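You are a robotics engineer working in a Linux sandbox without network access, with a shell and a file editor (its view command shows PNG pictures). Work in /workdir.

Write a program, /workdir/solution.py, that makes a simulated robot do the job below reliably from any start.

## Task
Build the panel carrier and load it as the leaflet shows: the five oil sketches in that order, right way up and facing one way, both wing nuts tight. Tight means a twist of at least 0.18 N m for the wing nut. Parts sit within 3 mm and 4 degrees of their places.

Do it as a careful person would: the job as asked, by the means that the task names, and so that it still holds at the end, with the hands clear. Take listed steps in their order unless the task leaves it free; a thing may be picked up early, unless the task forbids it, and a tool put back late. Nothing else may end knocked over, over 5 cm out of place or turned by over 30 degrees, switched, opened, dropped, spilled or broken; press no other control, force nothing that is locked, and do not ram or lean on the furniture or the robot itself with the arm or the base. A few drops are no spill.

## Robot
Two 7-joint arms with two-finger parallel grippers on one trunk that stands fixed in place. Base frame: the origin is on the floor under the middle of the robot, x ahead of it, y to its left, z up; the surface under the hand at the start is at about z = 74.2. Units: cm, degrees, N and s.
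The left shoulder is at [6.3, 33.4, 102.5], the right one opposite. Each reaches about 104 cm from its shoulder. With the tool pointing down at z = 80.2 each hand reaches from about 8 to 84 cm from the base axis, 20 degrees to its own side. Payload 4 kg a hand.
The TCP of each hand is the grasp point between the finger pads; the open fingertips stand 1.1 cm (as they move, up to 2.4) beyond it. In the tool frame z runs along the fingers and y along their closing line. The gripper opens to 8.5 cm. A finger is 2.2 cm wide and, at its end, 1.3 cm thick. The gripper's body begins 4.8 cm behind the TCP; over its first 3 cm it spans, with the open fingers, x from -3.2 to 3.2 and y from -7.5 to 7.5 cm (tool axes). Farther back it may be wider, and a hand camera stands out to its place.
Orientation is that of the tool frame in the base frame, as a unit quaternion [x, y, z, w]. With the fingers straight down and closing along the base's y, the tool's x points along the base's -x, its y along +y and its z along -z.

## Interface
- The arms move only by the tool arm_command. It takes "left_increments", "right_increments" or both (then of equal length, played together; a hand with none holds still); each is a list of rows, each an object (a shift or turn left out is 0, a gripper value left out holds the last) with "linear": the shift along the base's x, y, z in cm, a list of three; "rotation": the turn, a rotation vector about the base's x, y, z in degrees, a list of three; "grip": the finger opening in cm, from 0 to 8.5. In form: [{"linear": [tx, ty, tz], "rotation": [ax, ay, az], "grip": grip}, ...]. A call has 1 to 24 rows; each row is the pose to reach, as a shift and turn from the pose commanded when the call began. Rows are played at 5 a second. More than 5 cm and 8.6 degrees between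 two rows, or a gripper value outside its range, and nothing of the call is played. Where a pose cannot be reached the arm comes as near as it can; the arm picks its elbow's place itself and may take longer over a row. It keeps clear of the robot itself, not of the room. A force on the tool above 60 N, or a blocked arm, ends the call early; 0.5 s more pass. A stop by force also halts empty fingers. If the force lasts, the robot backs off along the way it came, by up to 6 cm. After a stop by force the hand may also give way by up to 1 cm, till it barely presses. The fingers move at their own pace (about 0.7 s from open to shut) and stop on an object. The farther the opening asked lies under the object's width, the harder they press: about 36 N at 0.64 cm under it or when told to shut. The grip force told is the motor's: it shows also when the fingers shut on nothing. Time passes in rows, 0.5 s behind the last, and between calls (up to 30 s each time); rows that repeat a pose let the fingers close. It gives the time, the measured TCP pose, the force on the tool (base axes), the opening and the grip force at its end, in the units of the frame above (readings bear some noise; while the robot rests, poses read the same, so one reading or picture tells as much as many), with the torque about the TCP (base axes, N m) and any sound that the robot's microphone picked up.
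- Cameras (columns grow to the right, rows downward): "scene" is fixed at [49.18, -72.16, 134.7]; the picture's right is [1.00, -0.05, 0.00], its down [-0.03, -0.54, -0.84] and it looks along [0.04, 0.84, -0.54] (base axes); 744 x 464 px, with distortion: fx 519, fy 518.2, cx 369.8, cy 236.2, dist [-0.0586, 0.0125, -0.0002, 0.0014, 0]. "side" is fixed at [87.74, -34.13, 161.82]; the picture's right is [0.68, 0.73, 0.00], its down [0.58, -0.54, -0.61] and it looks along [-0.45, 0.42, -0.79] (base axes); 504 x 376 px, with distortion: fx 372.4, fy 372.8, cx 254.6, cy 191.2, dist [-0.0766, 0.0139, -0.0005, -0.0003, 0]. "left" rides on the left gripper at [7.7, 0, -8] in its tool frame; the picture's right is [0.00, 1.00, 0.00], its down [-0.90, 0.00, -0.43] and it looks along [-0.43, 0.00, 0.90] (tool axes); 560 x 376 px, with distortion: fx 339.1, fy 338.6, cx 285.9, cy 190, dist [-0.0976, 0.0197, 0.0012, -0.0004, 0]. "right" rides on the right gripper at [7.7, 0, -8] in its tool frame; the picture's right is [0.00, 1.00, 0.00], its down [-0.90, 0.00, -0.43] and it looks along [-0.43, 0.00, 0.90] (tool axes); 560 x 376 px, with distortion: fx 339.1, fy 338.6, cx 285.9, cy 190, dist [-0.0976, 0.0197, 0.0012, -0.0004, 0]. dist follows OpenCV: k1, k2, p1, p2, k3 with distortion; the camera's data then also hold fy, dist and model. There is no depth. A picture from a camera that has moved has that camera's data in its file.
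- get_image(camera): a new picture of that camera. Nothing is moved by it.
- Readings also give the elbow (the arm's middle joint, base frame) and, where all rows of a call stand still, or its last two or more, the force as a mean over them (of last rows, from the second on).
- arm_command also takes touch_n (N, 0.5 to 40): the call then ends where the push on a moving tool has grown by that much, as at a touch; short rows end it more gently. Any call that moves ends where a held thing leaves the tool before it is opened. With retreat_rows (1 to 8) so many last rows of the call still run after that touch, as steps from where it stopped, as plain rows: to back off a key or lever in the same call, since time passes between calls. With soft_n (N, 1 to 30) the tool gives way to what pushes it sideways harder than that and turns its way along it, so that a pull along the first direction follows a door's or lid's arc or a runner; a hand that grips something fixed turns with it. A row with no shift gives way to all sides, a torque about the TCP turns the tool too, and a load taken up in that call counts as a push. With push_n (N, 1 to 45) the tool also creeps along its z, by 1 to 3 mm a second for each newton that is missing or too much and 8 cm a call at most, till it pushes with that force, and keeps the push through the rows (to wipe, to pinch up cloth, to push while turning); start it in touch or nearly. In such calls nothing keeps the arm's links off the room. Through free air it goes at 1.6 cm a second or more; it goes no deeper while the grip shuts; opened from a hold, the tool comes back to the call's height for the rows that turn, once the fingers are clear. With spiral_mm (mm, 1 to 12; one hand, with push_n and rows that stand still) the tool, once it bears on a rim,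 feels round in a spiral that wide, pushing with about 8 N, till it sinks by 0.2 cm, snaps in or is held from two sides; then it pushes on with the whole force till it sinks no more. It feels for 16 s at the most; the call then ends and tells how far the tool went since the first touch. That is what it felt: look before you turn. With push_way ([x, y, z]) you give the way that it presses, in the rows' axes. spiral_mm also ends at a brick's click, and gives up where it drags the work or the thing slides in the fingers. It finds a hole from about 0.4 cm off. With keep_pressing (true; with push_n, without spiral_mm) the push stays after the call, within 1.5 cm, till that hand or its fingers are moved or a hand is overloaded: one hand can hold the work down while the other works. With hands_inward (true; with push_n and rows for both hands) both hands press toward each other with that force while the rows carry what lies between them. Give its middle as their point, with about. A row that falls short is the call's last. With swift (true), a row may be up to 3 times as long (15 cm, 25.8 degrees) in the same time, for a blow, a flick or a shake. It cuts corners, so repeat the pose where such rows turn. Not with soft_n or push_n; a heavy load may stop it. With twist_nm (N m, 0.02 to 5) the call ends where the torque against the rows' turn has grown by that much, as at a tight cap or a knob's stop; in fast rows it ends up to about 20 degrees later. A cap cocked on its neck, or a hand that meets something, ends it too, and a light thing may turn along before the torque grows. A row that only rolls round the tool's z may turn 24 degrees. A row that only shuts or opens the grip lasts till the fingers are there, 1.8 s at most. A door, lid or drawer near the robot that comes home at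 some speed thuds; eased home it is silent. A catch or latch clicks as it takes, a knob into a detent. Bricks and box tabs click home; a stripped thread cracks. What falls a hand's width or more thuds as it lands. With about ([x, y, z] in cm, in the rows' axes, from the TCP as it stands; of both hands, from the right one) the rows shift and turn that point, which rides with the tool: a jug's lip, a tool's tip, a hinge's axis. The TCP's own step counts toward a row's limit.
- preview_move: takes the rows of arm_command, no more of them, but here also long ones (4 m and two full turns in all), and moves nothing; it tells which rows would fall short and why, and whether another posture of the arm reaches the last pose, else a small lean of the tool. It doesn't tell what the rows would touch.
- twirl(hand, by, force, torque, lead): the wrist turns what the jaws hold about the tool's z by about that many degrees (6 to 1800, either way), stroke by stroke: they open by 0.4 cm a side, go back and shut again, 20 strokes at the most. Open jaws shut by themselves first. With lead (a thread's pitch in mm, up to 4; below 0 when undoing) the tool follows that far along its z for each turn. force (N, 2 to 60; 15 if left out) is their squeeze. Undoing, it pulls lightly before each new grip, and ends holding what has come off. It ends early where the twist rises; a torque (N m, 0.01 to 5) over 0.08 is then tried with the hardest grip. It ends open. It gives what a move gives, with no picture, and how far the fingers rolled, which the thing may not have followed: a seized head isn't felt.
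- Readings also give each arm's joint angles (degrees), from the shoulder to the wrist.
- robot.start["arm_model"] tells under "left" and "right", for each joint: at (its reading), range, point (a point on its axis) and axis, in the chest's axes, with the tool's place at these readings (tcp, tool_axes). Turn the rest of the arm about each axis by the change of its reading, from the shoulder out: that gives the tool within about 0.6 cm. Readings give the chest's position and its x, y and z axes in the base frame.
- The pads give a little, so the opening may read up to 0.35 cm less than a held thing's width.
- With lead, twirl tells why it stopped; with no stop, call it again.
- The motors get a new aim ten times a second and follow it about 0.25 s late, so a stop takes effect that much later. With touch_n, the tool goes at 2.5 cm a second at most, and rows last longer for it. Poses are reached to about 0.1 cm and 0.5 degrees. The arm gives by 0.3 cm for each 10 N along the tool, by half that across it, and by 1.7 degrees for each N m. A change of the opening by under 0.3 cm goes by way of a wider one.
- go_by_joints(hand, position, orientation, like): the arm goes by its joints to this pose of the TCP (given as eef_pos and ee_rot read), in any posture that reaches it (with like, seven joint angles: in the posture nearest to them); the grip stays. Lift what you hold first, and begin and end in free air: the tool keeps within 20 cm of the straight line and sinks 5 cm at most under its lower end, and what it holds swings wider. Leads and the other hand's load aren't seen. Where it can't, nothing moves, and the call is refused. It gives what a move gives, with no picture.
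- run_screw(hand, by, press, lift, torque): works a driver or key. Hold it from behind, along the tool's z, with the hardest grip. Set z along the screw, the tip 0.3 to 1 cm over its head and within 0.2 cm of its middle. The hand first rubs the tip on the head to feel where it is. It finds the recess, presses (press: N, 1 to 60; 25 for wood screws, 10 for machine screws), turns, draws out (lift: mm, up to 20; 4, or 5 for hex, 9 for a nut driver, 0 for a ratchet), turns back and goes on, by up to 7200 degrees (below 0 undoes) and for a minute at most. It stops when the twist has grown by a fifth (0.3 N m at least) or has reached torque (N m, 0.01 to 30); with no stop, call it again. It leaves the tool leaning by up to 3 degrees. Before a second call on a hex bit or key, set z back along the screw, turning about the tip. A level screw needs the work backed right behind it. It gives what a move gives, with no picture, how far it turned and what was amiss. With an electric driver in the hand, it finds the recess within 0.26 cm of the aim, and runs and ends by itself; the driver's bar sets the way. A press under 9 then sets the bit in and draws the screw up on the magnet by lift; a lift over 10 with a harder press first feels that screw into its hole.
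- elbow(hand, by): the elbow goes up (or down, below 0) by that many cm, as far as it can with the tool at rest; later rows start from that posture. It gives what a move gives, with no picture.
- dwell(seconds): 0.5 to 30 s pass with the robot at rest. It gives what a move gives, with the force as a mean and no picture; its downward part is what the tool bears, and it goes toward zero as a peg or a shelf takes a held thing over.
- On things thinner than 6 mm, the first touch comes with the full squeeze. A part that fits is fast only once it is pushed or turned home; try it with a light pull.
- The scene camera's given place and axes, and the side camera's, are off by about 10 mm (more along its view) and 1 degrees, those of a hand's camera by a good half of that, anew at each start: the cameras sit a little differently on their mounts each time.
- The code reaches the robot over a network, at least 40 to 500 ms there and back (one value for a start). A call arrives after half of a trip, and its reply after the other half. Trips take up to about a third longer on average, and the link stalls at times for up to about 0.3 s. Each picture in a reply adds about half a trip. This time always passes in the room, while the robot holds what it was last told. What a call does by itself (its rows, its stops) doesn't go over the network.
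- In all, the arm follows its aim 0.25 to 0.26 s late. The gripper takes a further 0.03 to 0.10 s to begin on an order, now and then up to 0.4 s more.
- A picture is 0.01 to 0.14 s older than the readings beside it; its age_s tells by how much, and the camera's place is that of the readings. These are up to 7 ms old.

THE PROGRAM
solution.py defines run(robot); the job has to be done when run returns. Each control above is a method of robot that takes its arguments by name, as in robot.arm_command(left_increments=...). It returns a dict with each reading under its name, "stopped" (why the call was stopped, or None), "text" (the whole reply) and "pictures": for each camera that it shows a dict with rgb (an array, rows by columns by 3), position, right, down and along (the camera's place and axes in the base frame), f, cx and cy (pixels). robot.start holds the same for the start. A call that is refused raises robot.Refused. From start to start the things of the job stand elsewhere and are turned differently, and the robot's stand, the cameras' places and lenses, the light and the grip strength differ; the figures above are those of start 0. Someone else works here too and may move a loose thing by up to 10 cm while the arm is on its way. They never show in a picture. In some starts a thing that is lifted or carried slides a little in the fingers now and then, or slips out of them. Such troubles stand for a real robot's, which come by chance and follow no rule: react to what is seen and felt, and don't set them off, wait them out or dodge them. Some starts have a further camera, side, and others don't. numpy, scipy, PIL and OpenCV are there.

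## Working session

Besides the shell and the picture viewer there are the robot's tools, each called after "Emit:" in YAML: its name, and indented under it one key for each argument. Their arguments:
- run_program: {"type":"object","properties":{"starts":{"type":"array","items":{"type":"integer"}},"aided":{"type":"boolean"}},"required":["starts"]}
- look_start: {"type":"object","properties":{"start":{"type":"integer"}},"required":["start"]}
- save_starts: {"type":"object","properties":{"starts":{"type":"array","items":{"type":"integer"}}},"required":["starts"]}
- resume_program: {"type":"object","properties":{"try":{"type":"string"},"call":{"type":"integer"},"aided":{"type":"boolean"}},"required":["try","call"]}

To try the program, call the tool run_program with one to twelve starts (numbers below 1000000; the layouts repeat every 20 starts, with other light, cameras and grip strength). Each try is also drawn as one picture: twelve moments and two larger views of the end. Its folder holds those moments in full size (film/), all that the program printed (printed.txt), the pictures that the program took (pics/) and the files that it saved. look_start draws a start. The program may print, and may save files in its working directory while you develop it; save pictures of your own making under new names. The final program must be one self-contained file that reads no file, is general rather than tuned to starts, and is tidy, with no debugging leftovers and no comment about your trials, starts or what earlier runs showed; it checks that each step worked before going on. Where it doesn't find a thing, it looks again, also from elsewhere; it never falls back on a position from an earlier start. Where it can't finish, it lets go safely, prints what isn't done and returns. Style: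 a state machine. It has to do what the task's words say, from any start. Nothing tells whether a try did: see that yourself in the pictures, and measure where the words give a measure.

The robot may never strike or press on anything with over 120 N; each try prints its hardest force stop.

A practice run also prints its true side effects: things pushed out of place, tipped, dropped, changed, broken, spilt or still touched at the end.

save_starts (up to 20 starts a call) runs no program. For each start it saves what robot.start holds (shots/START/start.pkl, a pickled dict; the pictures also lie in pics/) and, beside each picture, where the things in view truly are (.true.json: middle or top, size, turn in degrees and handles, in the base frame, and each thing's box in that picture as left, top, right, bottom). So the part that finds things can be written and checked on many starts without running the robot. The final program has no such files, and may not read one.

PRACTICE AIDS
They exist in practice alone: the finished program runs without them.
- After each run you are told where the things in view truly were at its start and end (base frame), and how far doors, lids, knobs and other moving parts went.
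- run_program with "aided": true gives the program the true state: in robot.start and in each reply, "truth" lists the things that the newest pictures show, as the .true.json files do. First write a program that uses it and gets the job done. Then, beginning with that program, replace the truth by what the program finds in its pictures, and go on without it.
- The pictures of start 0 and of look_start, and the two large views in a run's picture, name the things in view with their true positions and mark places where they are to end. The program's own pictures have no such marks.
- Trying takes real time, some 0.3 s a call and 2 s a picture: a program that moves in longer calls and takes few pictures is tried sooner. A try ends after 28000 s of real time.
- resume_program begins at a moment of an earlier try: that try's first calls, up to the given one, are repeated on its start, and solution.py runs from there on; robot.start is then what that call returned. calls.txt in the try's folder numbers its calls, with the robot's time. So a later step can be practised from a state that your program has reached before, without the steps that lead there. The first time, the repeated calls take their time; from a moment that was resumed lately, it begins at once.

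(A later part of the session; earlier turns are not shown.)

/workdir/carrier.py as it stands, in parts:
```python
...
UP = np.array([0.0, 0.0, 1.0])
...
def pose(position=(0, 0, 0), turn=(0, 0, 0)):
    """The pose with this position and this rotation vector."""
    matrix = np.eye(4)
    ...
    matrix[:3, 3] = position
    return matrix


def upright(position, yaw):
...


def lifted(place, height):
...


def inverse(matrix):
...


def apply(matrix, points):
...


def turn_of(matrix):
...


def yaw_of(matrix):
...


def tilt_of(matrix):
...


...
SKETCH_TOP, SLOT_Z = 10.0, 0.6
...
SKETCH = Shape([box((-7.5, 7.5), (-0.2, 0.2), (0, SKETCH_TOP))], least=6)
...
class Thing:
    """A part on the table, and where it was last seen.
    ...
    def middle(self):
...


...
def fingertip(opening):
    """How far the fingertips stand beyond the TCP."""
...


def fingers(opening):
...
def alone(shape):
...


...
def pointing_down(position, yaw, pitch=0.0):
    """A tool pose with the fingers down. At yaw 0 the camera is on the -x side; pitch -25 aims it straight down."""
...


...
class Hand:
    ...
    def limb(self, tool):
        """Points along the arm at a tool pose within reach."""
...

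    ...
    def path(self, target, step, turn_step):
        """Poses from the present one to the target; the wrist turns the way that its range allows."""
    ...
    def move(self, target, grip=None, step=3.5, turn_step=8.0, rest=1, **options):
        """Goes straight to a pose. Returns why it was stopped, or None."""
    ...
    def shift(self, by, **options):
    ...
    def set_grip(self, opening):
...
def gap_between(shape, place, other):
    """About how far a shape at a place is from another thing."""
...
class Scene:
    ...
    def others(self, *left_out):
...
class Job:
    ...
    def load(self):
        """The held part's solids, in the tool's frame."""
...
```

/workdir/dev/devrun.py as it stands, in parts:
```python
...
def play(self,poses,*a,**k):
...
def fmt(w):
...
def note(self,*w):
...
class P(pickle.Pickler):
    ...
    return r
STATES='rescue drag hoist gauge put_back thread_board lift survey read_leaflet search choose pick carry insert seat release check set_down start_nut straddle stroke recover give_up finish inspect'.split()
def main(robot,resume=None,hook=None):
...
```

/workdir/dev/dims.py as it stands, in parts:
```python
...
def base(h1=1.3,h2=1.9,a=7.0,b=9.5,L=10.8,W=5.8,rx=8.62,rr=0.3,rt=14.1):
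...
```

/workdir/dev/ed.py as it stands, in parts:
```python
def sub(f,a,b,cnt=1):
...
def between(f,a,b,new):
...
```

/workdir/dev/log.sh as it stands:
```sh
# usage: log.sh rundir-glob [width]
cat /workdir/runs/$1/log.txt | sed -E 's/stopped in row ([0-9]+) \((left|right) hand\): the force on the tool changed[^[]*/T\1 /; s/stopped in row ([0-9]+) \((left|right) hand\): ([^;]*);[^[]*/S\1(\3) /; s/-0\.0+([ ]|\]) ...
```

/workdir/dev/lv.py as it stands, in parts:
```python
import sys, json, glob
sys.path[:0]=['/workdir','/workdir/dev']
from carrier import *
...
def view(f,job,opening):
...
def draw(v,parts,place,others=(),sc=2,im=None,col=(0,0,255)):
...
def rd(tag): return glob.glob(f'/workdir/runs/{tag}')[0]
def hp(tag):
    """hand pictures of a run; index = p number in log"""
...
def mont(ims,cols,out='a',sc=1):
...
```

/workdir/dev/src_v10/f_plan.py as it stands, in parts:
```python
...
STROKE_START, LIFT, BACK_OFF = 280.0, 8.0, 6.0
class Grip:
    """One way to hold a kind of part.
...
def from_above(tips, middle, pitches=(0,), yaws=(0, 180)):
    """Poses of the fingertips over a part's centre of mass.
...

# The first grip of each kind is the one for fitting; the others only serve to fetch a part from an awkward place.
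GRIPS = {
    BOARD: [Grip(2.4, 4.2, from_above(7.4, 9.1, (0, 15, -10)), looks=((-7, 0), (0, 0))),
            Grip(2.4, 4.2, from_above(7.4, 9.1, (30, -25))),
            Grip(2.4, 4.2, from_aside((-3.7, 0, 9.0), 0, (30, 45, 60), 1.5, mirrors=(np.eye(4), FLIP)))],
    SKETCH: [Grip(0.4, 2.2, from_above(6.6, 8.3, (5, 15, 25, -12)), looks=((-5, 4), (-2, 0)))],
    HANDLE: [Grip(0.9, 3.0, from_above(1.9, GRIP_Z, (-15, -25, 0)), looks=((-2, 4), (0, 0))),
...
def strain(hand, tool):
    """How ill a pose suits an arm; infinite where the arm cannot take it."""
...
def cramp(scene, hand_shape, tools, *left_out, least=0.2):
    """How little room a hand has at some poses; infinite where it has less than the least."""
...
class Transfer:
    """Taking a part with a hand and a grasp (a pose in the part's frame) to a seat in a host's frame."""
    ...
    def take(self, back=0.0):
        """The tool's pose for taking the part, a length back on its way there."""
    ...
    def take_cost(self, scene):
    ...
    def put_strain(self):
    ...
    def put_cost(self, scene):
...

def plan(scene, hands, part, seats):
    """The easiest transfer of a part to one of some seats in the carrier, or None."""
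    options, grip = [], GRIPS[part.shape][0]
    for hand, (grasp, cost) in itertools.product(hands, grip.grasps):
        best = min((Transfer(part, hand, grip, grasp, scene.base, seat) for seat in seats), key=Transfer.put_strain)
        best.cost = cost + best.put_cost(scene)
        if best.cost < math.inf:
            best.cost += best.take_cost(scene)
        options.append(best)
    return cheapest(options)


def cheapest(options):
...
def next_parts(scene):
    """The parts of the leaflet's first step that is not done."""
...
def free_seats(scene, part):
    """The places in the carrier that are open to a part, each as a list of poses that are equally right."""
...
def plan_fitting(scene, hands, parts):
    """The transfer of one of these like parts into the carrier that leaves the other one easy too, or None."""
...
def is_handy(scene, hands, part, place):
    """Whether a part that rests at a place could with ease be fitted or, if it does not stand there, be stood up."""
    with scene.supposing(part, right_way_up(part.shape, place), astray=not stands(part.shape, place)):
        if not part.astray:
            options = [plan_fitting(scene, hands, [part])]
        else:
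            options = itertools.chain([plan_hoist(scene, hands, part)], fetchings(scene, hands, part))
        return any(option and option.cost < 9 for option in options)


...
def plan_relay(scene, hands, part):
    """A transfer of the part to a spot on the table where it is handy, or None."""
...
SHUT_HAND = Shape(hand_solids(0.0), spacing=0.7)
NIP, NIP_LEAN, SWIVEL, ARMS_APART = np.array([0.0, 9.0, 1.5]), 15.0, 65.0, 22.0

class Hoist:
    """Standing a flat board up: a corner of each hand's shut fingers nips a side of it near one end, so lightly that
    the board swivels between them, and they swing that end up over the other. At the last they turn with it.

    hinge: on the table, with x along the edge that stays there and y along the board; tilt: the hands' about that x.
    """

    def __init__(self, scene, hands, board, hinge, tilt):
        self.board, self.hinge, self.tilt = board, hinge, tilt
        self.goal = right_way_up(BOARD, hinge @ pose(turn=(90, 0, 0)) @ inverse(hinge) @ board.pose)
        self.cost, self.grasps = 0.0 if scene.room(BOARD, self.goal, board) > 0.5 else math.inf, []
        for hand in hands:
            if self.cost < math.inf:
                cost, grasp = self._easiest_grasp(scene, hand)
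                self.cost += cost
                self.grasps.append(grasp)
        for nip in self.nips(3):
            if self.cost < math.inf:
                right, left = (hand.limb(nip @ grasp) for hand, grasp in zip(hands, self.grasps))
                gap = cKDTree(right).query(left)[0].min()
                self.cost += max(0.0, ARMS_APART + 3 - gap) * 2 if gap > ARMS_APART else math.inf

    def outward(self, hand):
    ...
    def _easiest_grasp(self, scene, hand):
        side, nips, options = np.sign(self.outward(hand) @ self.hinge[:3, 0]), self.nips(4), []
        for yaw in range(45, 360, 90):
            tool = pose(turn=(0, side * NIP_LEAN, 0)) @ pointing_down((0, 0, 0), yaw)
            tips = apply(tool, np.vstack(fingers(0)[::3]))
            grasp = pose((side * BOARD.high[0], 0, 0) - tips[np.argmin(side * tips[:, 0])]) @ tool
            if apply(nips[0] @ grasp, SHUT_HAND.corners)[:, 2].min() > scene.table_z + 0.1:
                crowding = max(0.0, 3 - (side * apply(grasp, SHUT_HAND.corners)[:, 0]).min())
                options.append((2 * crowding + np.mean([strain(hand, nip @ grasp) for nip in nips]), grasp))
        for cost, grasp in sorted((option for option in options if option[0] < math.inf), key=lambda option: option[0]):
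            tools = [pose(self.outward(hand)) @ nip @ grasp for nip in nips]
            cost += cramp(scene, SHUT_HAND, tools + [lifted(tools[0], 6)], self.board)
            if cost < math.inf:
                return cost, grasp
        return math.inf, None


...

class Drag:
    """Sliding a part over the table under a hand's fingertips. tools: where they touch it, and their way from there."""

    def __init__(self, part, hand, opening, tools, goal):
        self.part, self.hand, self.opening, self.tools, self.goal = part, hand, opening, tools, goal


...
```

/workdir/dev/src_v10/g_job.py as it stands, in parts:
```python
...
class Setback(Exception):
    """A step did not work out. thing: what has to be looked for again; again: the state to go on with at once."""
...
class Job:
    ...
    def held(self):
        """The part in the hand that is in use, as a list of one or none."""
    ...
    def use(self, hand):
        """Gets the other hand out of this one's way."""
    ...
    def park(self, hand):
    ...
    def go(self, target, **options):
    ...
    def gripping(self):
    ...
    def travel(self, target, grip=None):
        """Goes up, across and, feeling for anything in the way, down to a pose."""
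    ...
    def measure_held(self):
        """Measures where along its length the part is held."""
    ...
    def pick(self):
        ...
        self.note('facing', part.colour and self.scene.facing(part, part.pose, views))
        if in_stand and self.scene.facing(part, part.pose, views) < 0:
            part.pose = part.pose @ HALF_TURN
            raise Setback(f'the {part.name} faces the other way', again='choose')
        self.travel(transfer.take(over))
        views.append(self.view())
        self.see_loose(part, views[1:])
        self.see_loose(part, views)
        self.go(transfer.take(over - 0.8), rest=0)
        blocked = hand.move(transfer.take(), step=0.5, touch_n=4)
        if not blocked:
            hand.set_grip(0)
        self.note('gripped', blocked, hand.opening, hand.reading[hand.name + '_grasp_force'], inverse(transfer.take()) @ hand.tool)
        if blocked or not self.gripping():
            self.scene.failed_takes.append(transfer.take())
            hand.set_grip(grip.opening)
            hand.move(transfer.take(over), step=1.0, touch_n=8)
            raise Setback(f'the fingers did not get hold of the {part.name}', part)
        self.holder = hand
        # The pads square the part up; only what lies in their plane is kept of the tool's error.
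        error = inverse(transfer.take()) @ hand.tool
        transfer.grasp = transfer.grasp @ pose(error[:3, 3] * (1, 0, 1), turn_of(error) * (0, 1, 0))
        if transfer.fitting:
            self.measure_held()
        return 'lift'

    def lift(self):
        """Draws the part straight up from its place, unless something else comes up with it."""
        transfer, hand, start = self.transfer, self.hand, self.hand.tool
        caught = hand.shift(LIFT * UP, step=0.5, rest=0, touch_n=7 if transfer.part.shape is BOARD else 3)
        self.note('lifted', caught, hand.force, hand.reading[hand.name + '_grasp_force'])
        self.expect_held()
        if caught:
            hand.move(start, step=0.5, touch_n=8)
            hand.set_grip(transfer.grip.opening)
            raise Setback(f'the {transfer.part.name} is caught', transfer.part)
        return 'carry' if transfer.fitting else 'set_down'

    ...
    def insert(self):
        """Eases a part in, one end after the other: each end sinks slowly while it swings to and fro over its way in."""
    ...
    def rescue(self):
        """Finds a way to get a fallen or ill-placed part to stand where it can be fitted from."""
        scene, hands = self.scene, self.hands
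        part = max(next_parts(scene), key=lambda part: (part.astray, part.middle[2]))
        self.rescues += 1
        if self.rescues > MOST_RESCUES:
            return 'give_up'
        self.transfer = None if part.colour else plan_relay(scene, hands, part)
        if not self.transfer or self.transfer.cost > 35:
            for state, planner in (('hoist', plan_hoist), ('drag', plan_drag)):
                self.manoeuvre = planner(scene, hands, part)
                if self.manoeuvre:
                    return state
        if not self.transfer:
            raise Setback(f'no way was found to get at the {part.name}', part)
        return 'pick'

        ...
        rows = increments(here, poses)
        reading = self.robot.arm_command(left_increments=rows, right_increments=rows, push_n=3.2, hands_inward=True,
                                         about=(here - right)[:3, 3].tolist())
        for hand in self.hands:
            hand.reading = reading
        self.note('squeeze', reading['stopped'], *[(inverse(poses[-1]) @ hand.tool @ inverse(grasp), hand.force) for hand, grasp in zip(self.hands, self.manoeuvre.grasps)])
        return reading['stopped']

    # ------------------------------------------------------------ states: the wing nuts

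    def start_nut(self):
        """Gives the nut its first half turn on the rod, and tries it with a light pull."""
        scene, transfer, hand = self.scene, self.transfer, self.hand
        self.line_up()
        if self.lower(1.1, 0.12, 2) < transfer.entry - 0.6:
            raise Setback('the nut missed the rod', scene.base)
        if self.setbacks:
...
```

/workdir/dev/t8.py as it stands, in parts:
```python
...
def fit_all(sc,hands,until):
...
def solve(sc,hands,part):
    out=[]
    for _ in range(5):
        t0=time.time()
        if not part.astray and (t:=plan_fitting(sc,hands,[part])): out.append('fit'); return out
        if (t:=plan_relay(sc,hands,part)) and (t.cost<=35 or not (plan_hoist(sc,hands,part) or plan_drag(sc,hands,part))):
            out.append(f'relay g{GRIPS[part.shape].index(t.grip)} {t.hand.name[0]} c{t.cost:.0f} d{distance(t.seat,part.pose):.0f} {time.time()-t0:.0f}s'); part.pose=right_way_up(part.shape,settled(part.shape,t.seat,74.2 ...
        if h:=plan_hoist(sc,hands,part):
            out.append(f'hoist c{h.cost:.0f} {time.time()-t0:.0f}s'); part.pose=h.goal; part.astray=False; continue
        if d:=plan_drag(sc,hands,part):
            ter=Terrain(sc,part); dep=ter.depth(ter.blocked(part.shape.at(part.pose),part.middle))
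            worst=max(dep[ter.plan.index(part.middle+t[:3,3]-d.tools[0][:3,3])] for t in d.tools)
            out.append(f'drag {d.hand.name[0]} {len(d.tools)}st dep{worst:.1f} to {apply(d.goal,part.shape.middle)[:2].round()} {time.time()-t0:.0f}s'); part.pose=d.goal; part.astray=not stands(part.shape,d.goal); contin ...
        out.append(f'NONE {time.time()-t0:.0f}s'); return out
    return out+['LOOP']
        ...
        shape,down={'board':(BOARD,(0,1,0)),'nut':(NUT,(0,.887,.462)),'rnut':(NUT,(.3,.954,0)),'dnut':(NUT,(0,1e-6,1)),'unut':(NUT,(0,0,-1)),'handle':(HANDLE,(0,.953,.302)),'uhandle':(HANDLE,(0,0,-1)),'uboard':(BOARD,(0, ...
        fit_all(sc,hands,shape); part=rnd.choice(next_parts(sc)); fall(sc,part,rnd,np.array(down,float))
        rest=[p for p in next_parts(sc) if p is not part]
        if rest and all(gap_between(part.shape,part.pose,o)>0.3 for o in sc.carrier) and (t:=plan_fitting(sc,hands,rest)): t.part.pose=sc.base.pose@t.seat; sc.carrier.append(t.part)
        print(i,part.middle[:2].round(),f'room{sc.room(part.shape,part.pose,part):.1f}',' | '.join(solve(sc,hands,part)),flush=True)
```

Emit:
run_program:
  starts: [104,106,107,108]

```text
start 104: the program ran to its end; ended at 866 s after 292 calls; force stops 0; side effects: none; picture: runs/060_start104/film.png
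truly, at the start (base frame, cm): carrier base middle [45.1, 3.9, 81.3], turned 180.0 degrees; grooved end board middle [46.4, 22.8, 79.6], turned 63.0 degrees; grooved end board middle [49.7, 38.5, 79.6], turned -69.0 degrees; purple oil sketch middle [46.0, -26.0, 79.8], turned -94.0 degrees; blue oil sketch middle [57.2, -26.8, 79.8], turned -94.0 degrees; green oil sketch middle [40.4, -25.6, 79.8], turned -94.0 degrees; yellow oil sketch middle [62.8, -27.2, 79.8], turned -94.0 degrees; red oil sketch middle [51.6, -26.4, 79.8], turned -94.0 degrees; carrying handle middle [64.0, 31.9, 76.7], turned -91.0 degrees; wing nut middle [58.2, 16.5, 75.3], turned -58.0 degrees; wing nut middle [61.2, -9.7, 75.3], turned -42.0 degrees; slotted drying stand middle [51.6, -26.4, 75.4], turned -94.0 degrees
truly, at the end (base frame, cm): carrier base middle [45.1, 3.9, 81.3], turned -180.0 degrees; grooved end board middle [53.3, 3.9, 81.0], turned 0.0 degrees; grooved end board middle [36.9, 3.8, 81.0], turned -180.0 degrees; purple oil sketch middle [45.1, -0.2, 81.0], turned -180.0 degrees; blue oil sketch middle [45.0, 1.8, 81.0], turned 180.0 degrees; green oil sketch middle [45.2, 3.8, 81.0], turned -180.0 degrees; yellow oil sketch middle [52.8, -4.0, 79.0], turned -164.0 degrees; red oil sketch middle [51.3, -26.4, 79.8], turned -94.0 degrees; carrying handle middle [64.0, 31.9, 76.7], turned -91.0 degrees; wing nut middle [58.2, 16.5, 75.3], turned -58.0 degrees; wing nut middle [61.2, -9.7, 75.3], turned -42.0 degrees
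carry: the yellow left the fingers
rescue: no way was found to get at the yellow
rescue: no way was found to get at the yellow
rescue: no way was found to get at the yellow
rescue: no way was found to get at the yellow
rescue: no way was found to get at the yellow
rescue: no way was found to get at the yellow
rescue: no way was found to get at the yellow
rescue: no way was found to get at the yellow
rescue: no way was found to get at the yellow
rescue: no way was found to get at the yellow
Not done: handle not fitted, red not fitted, yellow not fitted, nut not fitted, nut not fitted

start 106: the program ran to its end; ended at 1244 s after 538 calls; force stops 0; side effects: none; picture: runs/060_start106/film.png
truly, at the start (base frame, cm): carrier base middle [32.6, -14.5, 81.3], turned -96.0 degrees; grooved end board middle [33.8, 11.4, 79.6], turned 92.0 degrees; grooved end board middle [38.2, 22.1, 79.6], turned -84.0 degrees; purple oil sketch middle [34.9, -39.6, 79.8], turned -70.0 degrees; blue oil sketch middle [45.5, -35.8, 79.8], turned -70.0 degrees; green oil sketch middle [29.6, -41.4, 79.8], turned -70.0 degrees; yellow oil sketch middle [50.7, -33.9, 79.8], turned -70.0 degrees; red oil sketch middle [40.2, -37.7, 79.8], turned -70.0 degrees; carrying handle middle [60.3, 4.1, 76.7], turned -96.0 degrees; wing nut middle [48.3, -10.3, 75.3], turned 124.0 degrees; wing nut middle [53.2, -20.0, 75.3], turned -76.0 degrees; slotted drying stand middle [40.2, -37.7, 75.4], turned -70.0 degrees; leaflet middle [76.0, -7.2, 87.5], turned -92.0 degrees
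truly, at the end (base frame, cm): carrier base middle [32.4, -14.4, 81.3], turned -97.0 degrees; grooved end board middle [33.4, -6.2, 80.9], turned 83.0 degrees; grooved end board middle [31.3, -22.5, 80.9], turned -97.0 degrees; purple oil sketch middle [28.4, -13.9, 81.0], turned 83.0 degrees; blue oil sketch middle [30.4, -14.0, 81.0], turned 83.0 degrees; green oil sketch middle [32.4, -14.4, 81.0], turned 83.0 degrees; yellow oil sketch middle [34.4, -14.5, 81.0], turned 83.0 degrees; red oil sketch middle [36.3, -14.7, 81.0], turned 83.0 degrees; carrying handle middle [32.4, -14.4, 88.9], turned -97.0 degrees; wing nut middle [31.3, -22.9, 88.7], turned 176.0 degrees; wing nut middle [33.5, -5.8, 88.7], turned -71.0 degrees; slotted drying stand middle [40.2, -37.7, 75.4], turned -70.0 degrees
lift: the handle left the fingers
The carrier is built and loaded, and both nuts are tight.

start 107: the program ran to its end; ended at 1146 s after 514 calls; force stops 0; side effects: none; picture: runs/060_start107/film.png
truly, at the start (base frame, cm): carrier base middle [43.2, -3.6, 81.3], turned 48.0 degrees; grooved end board middle [43.7, 17.6, 79.6], turned 52.0 degrees; grooved end board middle [35.7, 32.2, 79.6], turned -76.0 degrees; purple oil sketch middle [38.8, -31.9, 79.8], turned -77.0 degrees; blue oil sketch middle [49.7, -29.3, 79.8], turned -77.0 degrees; green oil sketch middle [33.3, -33.2, 79.8], turned -77.0 degrees; yellow oil sketch middle [55.1, -28.0, 79.8], turned -77.0 degrees; red oil sketch middle [44.2, -30.6, 79.8], turned -77.0 degrees; carrying handle middle [55.1, 27.8, 76.7], turned -88.0 degrees; wing nut middle [61.2, 11.7, 75.3], turned 67.0 degrees; wing nut middle [63.6, 4.1, 75.3], turned -116.0 degrees; slotted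 drying stand middle [44.2, -30.6, 75.4], turned -77.0 degrees
truly, at the end (base frame, cm): carrier base middle [43.1, -3.5, 81.3], turned 47.0 degrees; grooved end board middle [48.5, 2.6, 80.9], turned 47.0 degrees; grooved end board middle [37.5, -9.4, 80.9], turned -133.0 degrees; purple oil sketch middle [40.1, -0.7, 81.0], turned 47.0 degrees; blue oil sketch middle [41.5, -2.0, 81.0], turned 47.0 degrees; green oil sketch middle [42.9, -3.4, 81.0], turned 47.0 degrees; yellow oil sketch middle [44.5, -4.8, 81.0], turned 47.0 degrees; red oil sketch middle [45.9, -6.0, 81.0], turned 47.0 degrees; carrying handle middle [43.0, -3.4, 88.9], turned -133.0 degrees; wing nut middle [48.9, 2.9, 88.7], turned 33.0 degrees; wing nut middle [37.2, -9.8, 88.7], turned 10.0 degrees; slotted drying stand middle [44.2, -30.6, 75.4], turned -77.0 degrees
The carrier is built and loaded, and both nuts are tight.

start 108: the program ran to its end; ended at 1185 s after 522 calls; force stops 0; side effects: none; picture: runs/060_start108/film.png
truly, at the start (base frame, cm): carrier base middle [48.1, -9.5, 81.3], turned -87.0 degrees; grooved end board middle [44.4, 10.6, 79.6], turned 88.0 degrees; grooved end board middle [44.8, 26.5, 79.6], turned -71.0 degrees; purple oil sketch middle [46.9, -31.7, 79.8], turned -78.0 degrees; blue oil sketch middle [57.8, -29.3, 79.8], turned -78.0 degrees; green oil sketch middle [41.4, -32.9, 79.8], turned -78.0 degrees; yellow oil sketch middle [63.3, -28.2, 79.8], turned -78.0 degrees; red oil sketch middle [52.4, -30.5, 79.8], turned -78.0 degrees; carrying handle middle [58.6, 8.4, 76.7], turned 89.0 degrees; wing nut middle [63.7, -0.1, 75.3], turned -137.0 degrees; wing nut middle [61.2, -11.0, 75.3], turned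 117.0 degrees; slotted drying stand middle [52.4, -30.5, 75.4], turned -78.0 degrees; leaflet middle [85.0, -7.9, 87.5], turned -98.0 degrees
truly, at the end (base frame, cm): carrier base middle [48.0, -9.4, 81.3], turned -88.0 degrees; grooved end board middle [48.2, -17.6, 80.9], turned -88.0 degrees; grooved end board middle [47.7, -1.3, 80.9], turned 92.0 degrees; purple oil sketch middle [44.0, -9.6, 81.0], turned 92.0 degrees; blue oil sketch middle [46.0, -9.5, 81.0], turned 92.0 degrees; green oil sketch middle [47.9, -9.5, 81.0], turned 92.0 degrees; yellow oil sketch middle [49.9, -9.4, 81.0], turned 92.0 degrees; red oil sketch middle [51.9, -9.3, 81.0], turned 92.0 degrees; carrying handle middle [47.9, -9.4, 88.9], turned 92.0 degrees; wing nut middle [47.7, -0.8, 88.7], turned -151.0 degrees; wing nut middle [48.3, -18.0, 88.7], turned -93.0 degrees
The carrier is built and loaded, and both nuts are tight.
```

```bash
cd /workdir; sh dev/log.sh 060_start104 230 | grep -A22 -B10 "LOST" | head -50; cat > dev/v3.py <<'E'
from lv import *
tag='060_start104'; P=hp(tag)
F=sorted(glob.glob(rd(tag)+'/s*_rescue.pkl')); job=load(F[0])[0]; sc=job.scene; y=sc.sketches['yellow']
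print(F[0],fmt(y.pose),tilt_of(y.pose),apply(y.pose,SKETCH.corners).round(1),fmt(sc.base.pose))
L=open(rd(tag)+'/log.txt').read().splitlines(); p=int([l for l in L if ' search yellow' in l][0].split()[1][1:])
mont([draw(view(P[k],job,2.2),alone(SKETCH),y.pose,sc.others(y),sc=2) for k in range(p-3,p+1)],2,sc=0.75)
E
cd dev; python v3.py
```

```text
185 p49 transfer yellow right [62.68 -27.11 74.81 | 0 0 -94.0] [0.00 -2.00 1.70 | 0 0.0 0] [-0.07 0 9.07 | 0 175.0 0] 0.17
188 p50 loose yellow [0.01 -0.17 0 | 0 0.0 0.3] 0.99 0.98
188 p50 facing 0.79
191 p51 loose yellow [0.03 -0.01 0 | 0 0.0 0] 0.78 0.67
191 p51 loose yellow [-0.01 0 0 | 0 0.0 0] 0.87 0.81
194 p51 gripped None 0.41 37.10 [0.06 0.01 0.15 | 0.2 0.2 0]
195 p52 held [0.01 0.01 0 | 0 0 0] 0.75 0.55
195 p52 == lift t=457 real=557
196 p52 lifted None [ 0.   0.1 -0.6] 36.70
196 p52 == carry t=461 real=562
198 p52 LOST [40.22 1.80 92.29 | 0.5 0.1 -178.7] 0 S13(the held thing left the tool) 
198 p52 SETBACK carry the yellow left the fingers
198 p52 == recover t=465 real=566
200 p52 == search t=468 real=568
210 p56 hunt yellow (0.19 0.81  17) (0.20 0.81  163)
210 p56 search yellow [53.12 -5.48 74.24 | 3.6 -24.9 -162.2] [52.7  -4.03 79.01] astray far
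210 p56 == choose t=489 real=599
210 p56 == search t=489 real=599
219 p60 review nut 0.84
219 p60 hunt yellow (0.32 0.76  17) (0.33 0.75  163) (0.33 0.75  163)
219 p60 search yellow [53.14 -5.41 74.26 | 3.6 -24.9 -162.0] [52.72 -3.97 79.03] astray 
219 p60 == choose t=521 real=641
219 p60 == rescue t=521 real=642
219 p60 SETBACK rescue no way was found to get at the yellow
219 p60 == recover t=521 real=655
219 p60 == search t=521 real=655
227 p64 review nut 0.82
227 p64 hunt yellow (0.31 0.78  17) (0.31 0.78  17) (0.32 0.80  162)
227 p64 search yellow [53.17 -5.41 74.26 | 3.6 -25.0 -162.0] [52.74 -3.96 79.03] astray 
227 p64 == choose t=563 real=701
227 p64 == rescue t=563 real=703
227 p64 SETBACK rescue no way was found to get at the yellow
227 p64 == recover t=563 real=714
/workdir/runs/060_start104/s0219_rescue.pkl [53.14 -5.41 74.26 | 3.6 -24.9 -162.0] 17.487099226274566 [[60.3 -3.1 74.2]
 [59.4 -0.2 83.7]
 [60.4 -3.5 74.3]
 [59.5 -0.6 83.9]
 [45.9 -7.3 74.2]
 [45.  -4.4 83.7]
 [46.  -7.7 74.3]
 [45.1 -4.8 83.9]] [44.97 3.86 74.30 | 0.0 0.0 -179.7]
```

View /workdir/view/a.png

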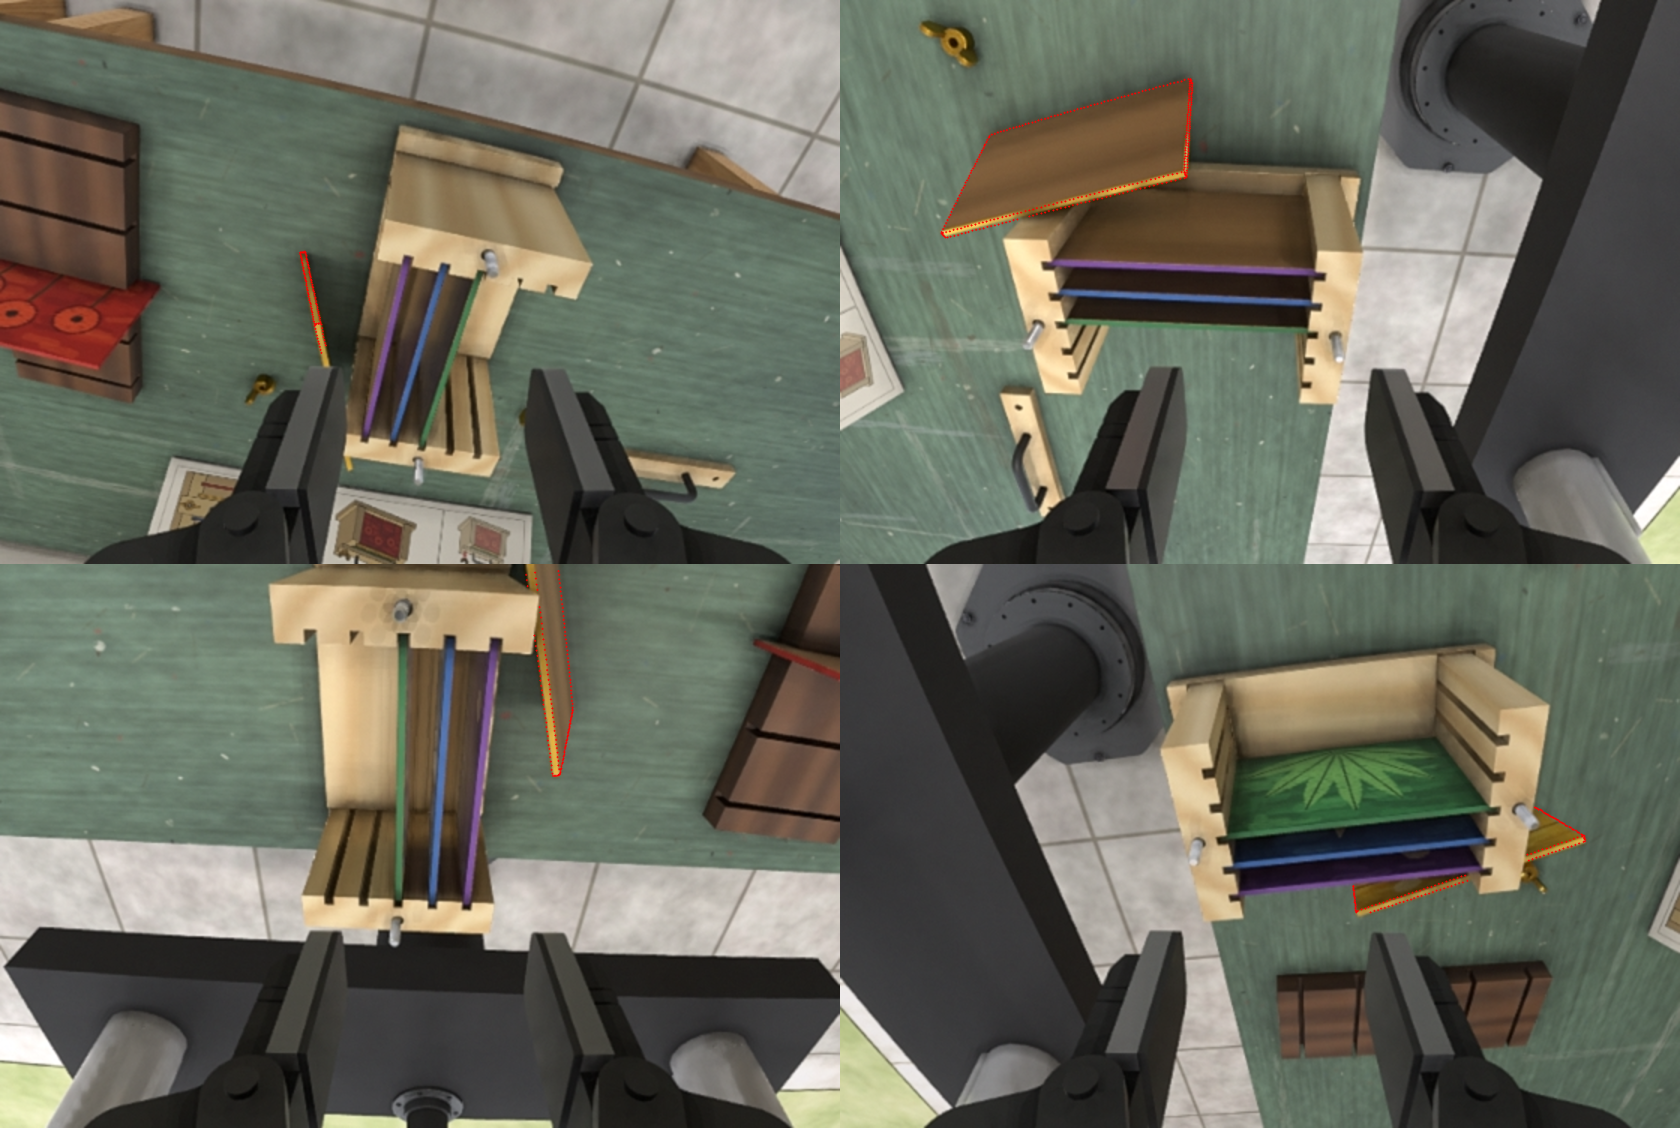

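```bash
cd /workdir; cat > /tmp/e4.py <<'E'
import sys; sys.path.insert(0,'/workdir/dev')
from ed import *
sub('f_plan.py','''# The first grip of each kind is the one for fitting; the others only serve to fetch a part from an awkward place.''',
'''def off_centre(grasps, shifts):
    return [(pose((shift, 0, 0)) @ tips, cost + abs(shift)) for tips, cost in grasps for shift in shifts]


# The first grip of each kind is the usual one for fitting; the others serve to fetch a part from an awkward place.''')
sub('f_plan.py','''    SKETCH: [Grip(0.4, 2.2, from_above(6.6, 8.3, (5, 15, 25, -12)), looks=((-5, 4), (-2, 0)))],''',
'''    SKETCH: [Grip(0.4, 2.2, from_above(6.6, 8.3, (5, 15, 25, -12)), looks=((-5, 4), (-2, 0))),
             Grip(0.4, 1.8, off_centre(from_above(7.5, 8.8, (5, 20, -12, -25)), (0, -2.5, 2.5, -4, 4, -5.2, 5.2)),
                  looks=((-5, 4), (-2, 0)))],''')
sub('f_plan.py','''def plan(scene, hands, part, seats):
    """The easiest transfer of a part to one of some seats in the carrier, or None."""
    options, grip = [], GRIPS[part.shape][0]
    for hand, (grasp, cost) in itertools.product(hands, grip.grasps):
        best = min((Transfer(part, hand, grip, grasp, scene.base, seat) for seat in seats), key=Transfer.put_strain)
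        best.cost = cost + best.put_cost(scene)
        if best.cost < math.inf:
            best.cost += best.take_cost(scene)
        options.append(best)
    return cheapest(options)
''','''def plan(scene, hands, part, seats):
    """The easiest transfer of a part to one of some seats in the carrier, or None."""
    options = []
    for hand, grip in itertools.product(hands, GRIPS[part.shape][:2 if part.colour and part.astray else 1]):
        for grasp, cost in grip.grasps:
            best = min((Transfer(part, hand, grip, grasp, scene.base, seat) for seat in seats), key=Transfer.put_strain)
            best.cost = cost + best.take_cost(scene)
            if best.cost < math.inf:
                best.cost += best.put_cost(scene)
            options.append(best)
    return cheapest(options)
''')
sub('f_plan.py','''        if not part.astray:
            options = [plan_fitting(scene, hands, [part])]
''','''        if not part.astray:
            options = [plan_fitting(scene, hands, [part])]
        elif part.colour:
            options = [plan_prop(scene, hands, part)]
''')
sub('f_plan.py','''                right, left = (hand.limb(nip @ grasp) for hand, grasp in zip(hands, self.grasps))
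                gap = cKDTree(right).query(left)[0].min()
                self.cost += max(0.0, ARMS_APART + 3 - gap) * 2 if gap > ARMS_APART else math.inf
''','''                self.cost += crowding(hands, [nip @ grasp for grasp in self.grasps])
''')
sub('f_plan.py','''class Hoist:''','''def crowding(hands, tools):
    """How near to each other the arms are at two tool poses; infinite where they are too near."""
    first, second = (hand.limb(tool) for hand, tool in zip(hands, tools))
    gap = cKDTree(first).query(second)[0].min()
    return max(0.0, ARMS_APART + 3 - gap) * 2 if gap > ARMS_APART else math.inf


class Hoist:''')
sub('f_plan.py','''                crowding = max(0.0, 3 - (side * apply(grasp, SHUT_HAND.corners)[:, 0]).min())
                options.append((2 * crowding +''','''                overhang = max(0.0, 3 - (side * apply(grasp, SHUT_HAND.corners)[:, 0]).min())
                options.append((2 * overhang +''')
sub('f_plan.py','''class Drag:''','''STEEP, PAST_UPRIGHT, PUSH_LEAN, CATCH_LEAN, WITHDRAWAL = 76.0, 95.0, 9.5, -32.0, 16.0


class Prop:
    """Standing a flat sketch up into a hand: the helper's shut fingers stop its foot, while one fingertip pushes on its
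    top edge and swings that up. Let go just past the upright, the sketch falls against the other finger.

    hinge: on the table in the middle of the foot, with y along the sketch; transfer: what follows once it is held.
    """

    def __init__(self, scene, transfer, helper, hinge):
        self.transfer, self.helper, self.hinge, self.stop = transfer, helper, hinge, None
        sketch, hand = transfer.part, transfer.hand
        self.standing = hinge @ pose((0, 2 * SKETCH.high[1], 0), (90, 0, 0)) @ inverse(hinge) @ sketch.pose
        tools = [self.tool(angle) for angle in (0, STEEP / 2, STEEP, PAST_UPRIGHT)] + [self.standing @ transfer.grasp]
        self.cost = max(strain(hand, tool) for tool in tools) + transfer.put_strain()
        if self.cost < math.inf:
            self.cost += cramp(scene, transfer.grip.hand_shape, tools + [lifted(tools[0], 6)], sketch)
        if self.cost < math.inf:
            cost, self.stop = self._easiest_stop(scene, tools[:3])
            self.cost += cost

    def along(self, angle):
        """The way from the sketch's foot to its top, when it is raised by an angle."""
        return (self.hinge @ pose(turn=(angle, 0, 0)))[:3, 1]

    def tool(self, angle):
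        """The pushing hand's pose, when the sketch is raised by an angle."""
        opening, lean = self.transfer.grip.opening, np.interp(angle, (STEEP, PAST_UPRIGHT), (PUSH_LEAN, CATCH_LEAN))
        edge = SKETCH.high[1] * self.along(90 - angle) + SKETCH_TOP * self.along(angle)
        facing = pose(turn=turn_of(inverse(self.hinge) @ self.standing @ self.transfer.grasp))
        return pose(edge) @ self.hinge @ pose(turn=(-lean, 0, 0)) @ pose((0, -opening / 2, fingertip(opening))) @ facing

    def _easiest_stop(self, scene, tools):
        """The helper leans along the foot, a little behind it, with its camera turned away."""
        hands, options = (self.transfer.hand, self.helper), [(math.inf, None)]
        for side, behind in itertools.product((-1, 1), (18, 32)):
            stop = pose(turn=-side * behind * UP) @ pose(turn=(0, side * 45, 0)) @ pointing_down((0, 0, 0), 90)
            tips = apply(stop, np.vstack(fingers(0)[::3]))
            stop = self.hinge @ pose((0, -0.5, 0) - tips[np.argmin(tips[:, 2] - 0.1 * tips[:, 1])]) @ stop
            stops = [stop, lifted(stop, 6), stop @ pose(-WITHDRAWAL * UP)]
            cost = max(strain(self.helper, stop) for stop in stops) + (behind - 18) / 7
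            if cost < math.inf:
                cost += max(crowding(hands, (tool, stop)) for tool in tools)
            shape, helper = self.transfer.grip.hand_shape, Thing('helper', SHUT_HAND, stop)
            if cost < math.inf and min(gap_between(shape, tool, helper) for tool in tools) > 2:
                options.append((cost + cramp(scene, SHUT_HAND, stops, self.transfer.part), stop))
        return min(options, key=lambda option: option[0])


def plan_prop(scene, hands, sketch):
    """The easiest way to prop up a sketch that lies flat on the table. Else None."""
    if not sketch.colour or sketch.middle[2] > scene.table_z + 0.35:
        return None
    hinge = upright((*sketch.pose[:2, 3], scene.table_z), yaw_of(sketch.pose @ pose(turn=(0, -90, 0))) - 90)
    transfers = [(Transfer(sketch, hand, GRIPS[SKETCH][0], tips @ pose(-fingertip(0.4) * UP), scene.base, seat), helper)
                 for hand, helper in itertools.permutations(hands) for tips, _ in from_above(6.6, 8.3)
                 for seat in free_seats(scene, sketch)[0]]
    return cheapest(Prop(scene, transfer, helper, hinge) for transfer, helper in transfers)


class Drag:''')
sub('g_job.py',"(('hoist', plan_hoist), ('drag', plan_drag))","(('hoist', plan_hoist), ('prop', plan_prop), ('drag', plan_drag))")
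between('g_job.py','''        self.go(transfer.take(over - 0.8), rest=0)''','''    def lift(self):''','''        self.go(transfer.take(over - 0.8), rest=0)
        return self.take_hold(over)

    def take_hold(self, over):
        """Goes the last way to the part and shuts the fingers on it; over: how far to draw back if that fails."""
        transfer = self.transfer
        hand, part = transfer.hand, transfer.part
        blocked = hand.move(transfer.take(), step=0.5, turn_step=4, touch_n=4)
        if not blocked:
            hand.set_grip(0)
        self.note('gripped', blocked, hand.opening, hand.reading[hand.name + '_grasp_force'], inverse(transfer.take()) @ hand.tool)
        if blocked or not self.gripping():
            self.scene.failed_takes.append(transfer.take())
            hand.set_grip(transfer.grip.opening)
            hand.move(transfer.take(over), step=1.0, touch_n=8)
            raise Setback(f'the fingers did not get hold of the {part.name}', part)
        self.use(hand)
        self.holder = hand
        # The pads square the part up; only what lies in their plane is kept of the tool's error.
        error = inverse(transfer.take()) @ hand.tool
        transfer.grasp = transfer.grasp @ pose(error[:3, 3] * (1, 0, 1), turn_of(error) * (0, 1, 0))
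        if transfer.fitting:
            self.measure_held()
        return 'lift'

''')
sub('g_job.py','''    # ------------------------------------------------------------ states: the wing nuts''','''    def prop(self):
        """Swings a flat sketch up over its foot, and takes it."""
        prop = self.manoeuvre
        transfer = self.transfer = prop.transfer
        hand, helper, sketch = transfer.hand, prop.helper, transfer.part
        self.note('prop', hand.name, prop.hinge, prop.cost, prop.tool(0), prop.stop)
        self.use(helper)
        for self.hand, tool, opening in ((helper, prop.stop, 0), (hand, pose(0.6 * prop.along(0)) @ prop.tool(0), transfer.grip.opening)):
            self.travel(lifted(tool, 3), opening)
            self.go(lifted(tool, 0.6), step=0.5, touch_n=4)
            self.hand.move(lifted(tool, -0.5), step=0.08, touch_n=1.5)
            self.note('down', self.hand.reading['stopped'], inverse(prop.hinge) @ pose((self.hand.tool - tool)[:3, 3]) @ prop.hinge, self.hand.force)
        raised = self.swing(0, 0) and self.swing(0, STEEP / 2) and self.swing(STEEP / 2, STEEP)
        helper.shift(-1.2 * prop.along(0), step=0.4, rest=0)
        helper.move(helper.tool @ pose(-WITHDRAWAL * UP), step=2)
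        if not (raised and self.swing(STEEP, PAST_UPRIGHT)):
            self.park(hand)
            self.hand = helper
            raise Setback(f'the {sketch.name} did not come up', sketch)
        sketch.pose = pose((hand.tool - prop.tool(PAST_UPRIGHT))[:3, 3] * (1, 1, 0)) @ prop.standing
        hand.shift(0.25 * UP, rest=4)
        tips = apply(hand.tool, fingertip(hand.opening) * UP)
        hand.shift((sketch.pose[:3, 3] - tips) * (1, 1, 0), step=0.25)
        return self.take_hold(BACK_OFF)

    def swing(self, start, end):
        """Pushes the sketch against the helper while raising it from one angle to another. Returns whether it stayed on."""
        prop, hand = self.manoeuvre, self.hand
        offset = pose((hand.tool - prop.tool(start))[:3, 3])
        poses = [offset @ prop.tool(angle) for angle in np.linspace(start, end, 23)[1:]]
        hand.play(poses + poses[-1:] * 2, push_n=4, push_way=(-prop.along((start + end) / 2)).tolist(), keep_pressing=True)
        self.note('swing', end, hand.reading['stopped'], (hand.tool - prop.tool(end))[:3, 3] @ prop.hinge[:3, :3], hand.force @ prop.hinge[:3, :3])
        return hand.force @ prop.along(end) > 1.5 and np.linalg.norm((hand.tool - prop.tool(end))[:3, 3]) < 1.8

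    # ------------------------------------------------------------ states: the wing nuts''')
E
python /tmp/e4.py; sh dev/build.sh; sed -i "s/STATES='rescue/STATES='prop rescue/" dev/devrun.py
python - <<'E'
s=open('/workdir/dev/t8.py').read()
s=s.replace("        if (t:=plan_relay(sc,hands,part)) and","        if h:=plan_prop(sc,hands,part):\n            out.append(f'prop {h.transfer.hand.name[0]} c{h.cost:.0f} {time.time()-t0:.0f}s'); return out\n        if not part.colour and (t:=plan_relay(sc,hands,part)) and")
s=s.replace("'rnut':","'sk':(SKETCH,(0,rnd.choice((-1,1)),0)),'rnut':")
s=s.replace("fit_all(sc,hands,shape); part","fit_all(sc,hands,shape)\n        for _ in range(rnd.randrange(5) if shape is SKETCH else 0):\n            p=next_parts(sc)[0]; p.pose=sc.base.pose@free_seats(sc,p)[0][0]; sc.carrier.append(p)\n        part")
open('/workdir/dev/t8.py','w').write(s)
E
cat > dev/v4.py <<'E'
from lv import *
import time
tag='060_start104'
job=load(sorted(glob.glob(rd(tag)+'/s*_rescue.pkl'))[0])[0]; sc=job.scene; y=sc.sketches['yellow']
t0=time.time(); t=plan_fitting(sc,job.hands,[y]); print(t and (t.hand.name,fmt(t.grasp),t.cost,t.take_cost(sc),t.put_cost(sc)),time.time()-t0)
E
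cd dev; python v4.py; (timeout 200 python t8.py sk 0 1 2 3 4 5 6 7 8 9 > /tmp/a.txt 2>&1 &  timeout 200 python t8.py sk 10 11 12 13 14 15 16 17 18 19 > /tmp/b.txt 2>&1; wait); cat /tmp/a.txt /tmp/b.txt
```

```text
('left', '[-5.82 0.00 10.12 | 175.7 -0.0 39.0]', np.float64(20.31672449472257), np.float64(5.867265766133919), 3.249458728588652) 6.826487302780151
0 [51. -4.] room0.3 NONE 112s
10 [ 78. -40.] room3.0 NONE 141s
```

```bash
cd /workdir; wc -l src/*.py; ls dev | head -100
```

```text
   210 src/a_geometry.py
    98 src/b_parts.py
   433 src/c_vision.py
   183 src/d_hand.py
   257 src/e_scene.py
   159 src/e_stray.py
   460 src/f_plan.py
   764 src/g_job.py
  2564 total
__pycache__
build.sh
cal0.py
cal1.py
col.py
col2.py
cue1.py
dbg.py
devrun.py
dims.py
dims1.py
ed.py
f_job_old.py
face1.py
face2.py
final.sh
find1.py
find2.py
find3.py
find4.py
find5.py
h_a.py
h_b.py
h_c.py
h_cyc.py
h_drop.py
h_inj.py
h_ins.py
h_push.py
h_r1.py
h_r2.py
h_r3.py
h_sw.py
h_sw2.py
h_sw3.py
heldtruth.py
hook.sh
hook0.sh
hunt0.py
hunt1.py
hunt2.py
hunt3.py
hx.py
ins.py
insres.py
leaf1.py
log.sh
lost.py
lv.py
m.py
meas0.py
mock.py
mont.py
n90.py
pickfit.py
plan1.py
plat.py
plat2.py
reach.py
slide1.py
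slide2.py
slide3.py
slide4.py
slide5.py
src_v1
src_v10
src_v2
src_v3
src_v4
src_v5
src_v6
src_v7
src_v8
src_v9
sup.py
sup2.py
survey_solution.py
sv0.pkl
sv1.pkl
sv10.pkl
sv11.pkl
sv12.pkl
sv14.pkl
sv15.pkl
sv16.pkl
sv17.pkl
sv19.pkl
sv2.pkl
sv3.pkl
sv4.pkl
sv6.pkl
sv8.pkl
t1.py
t2.py
t3.py
t4.py
t5.py
t6.py
t7.py
t8.py
```

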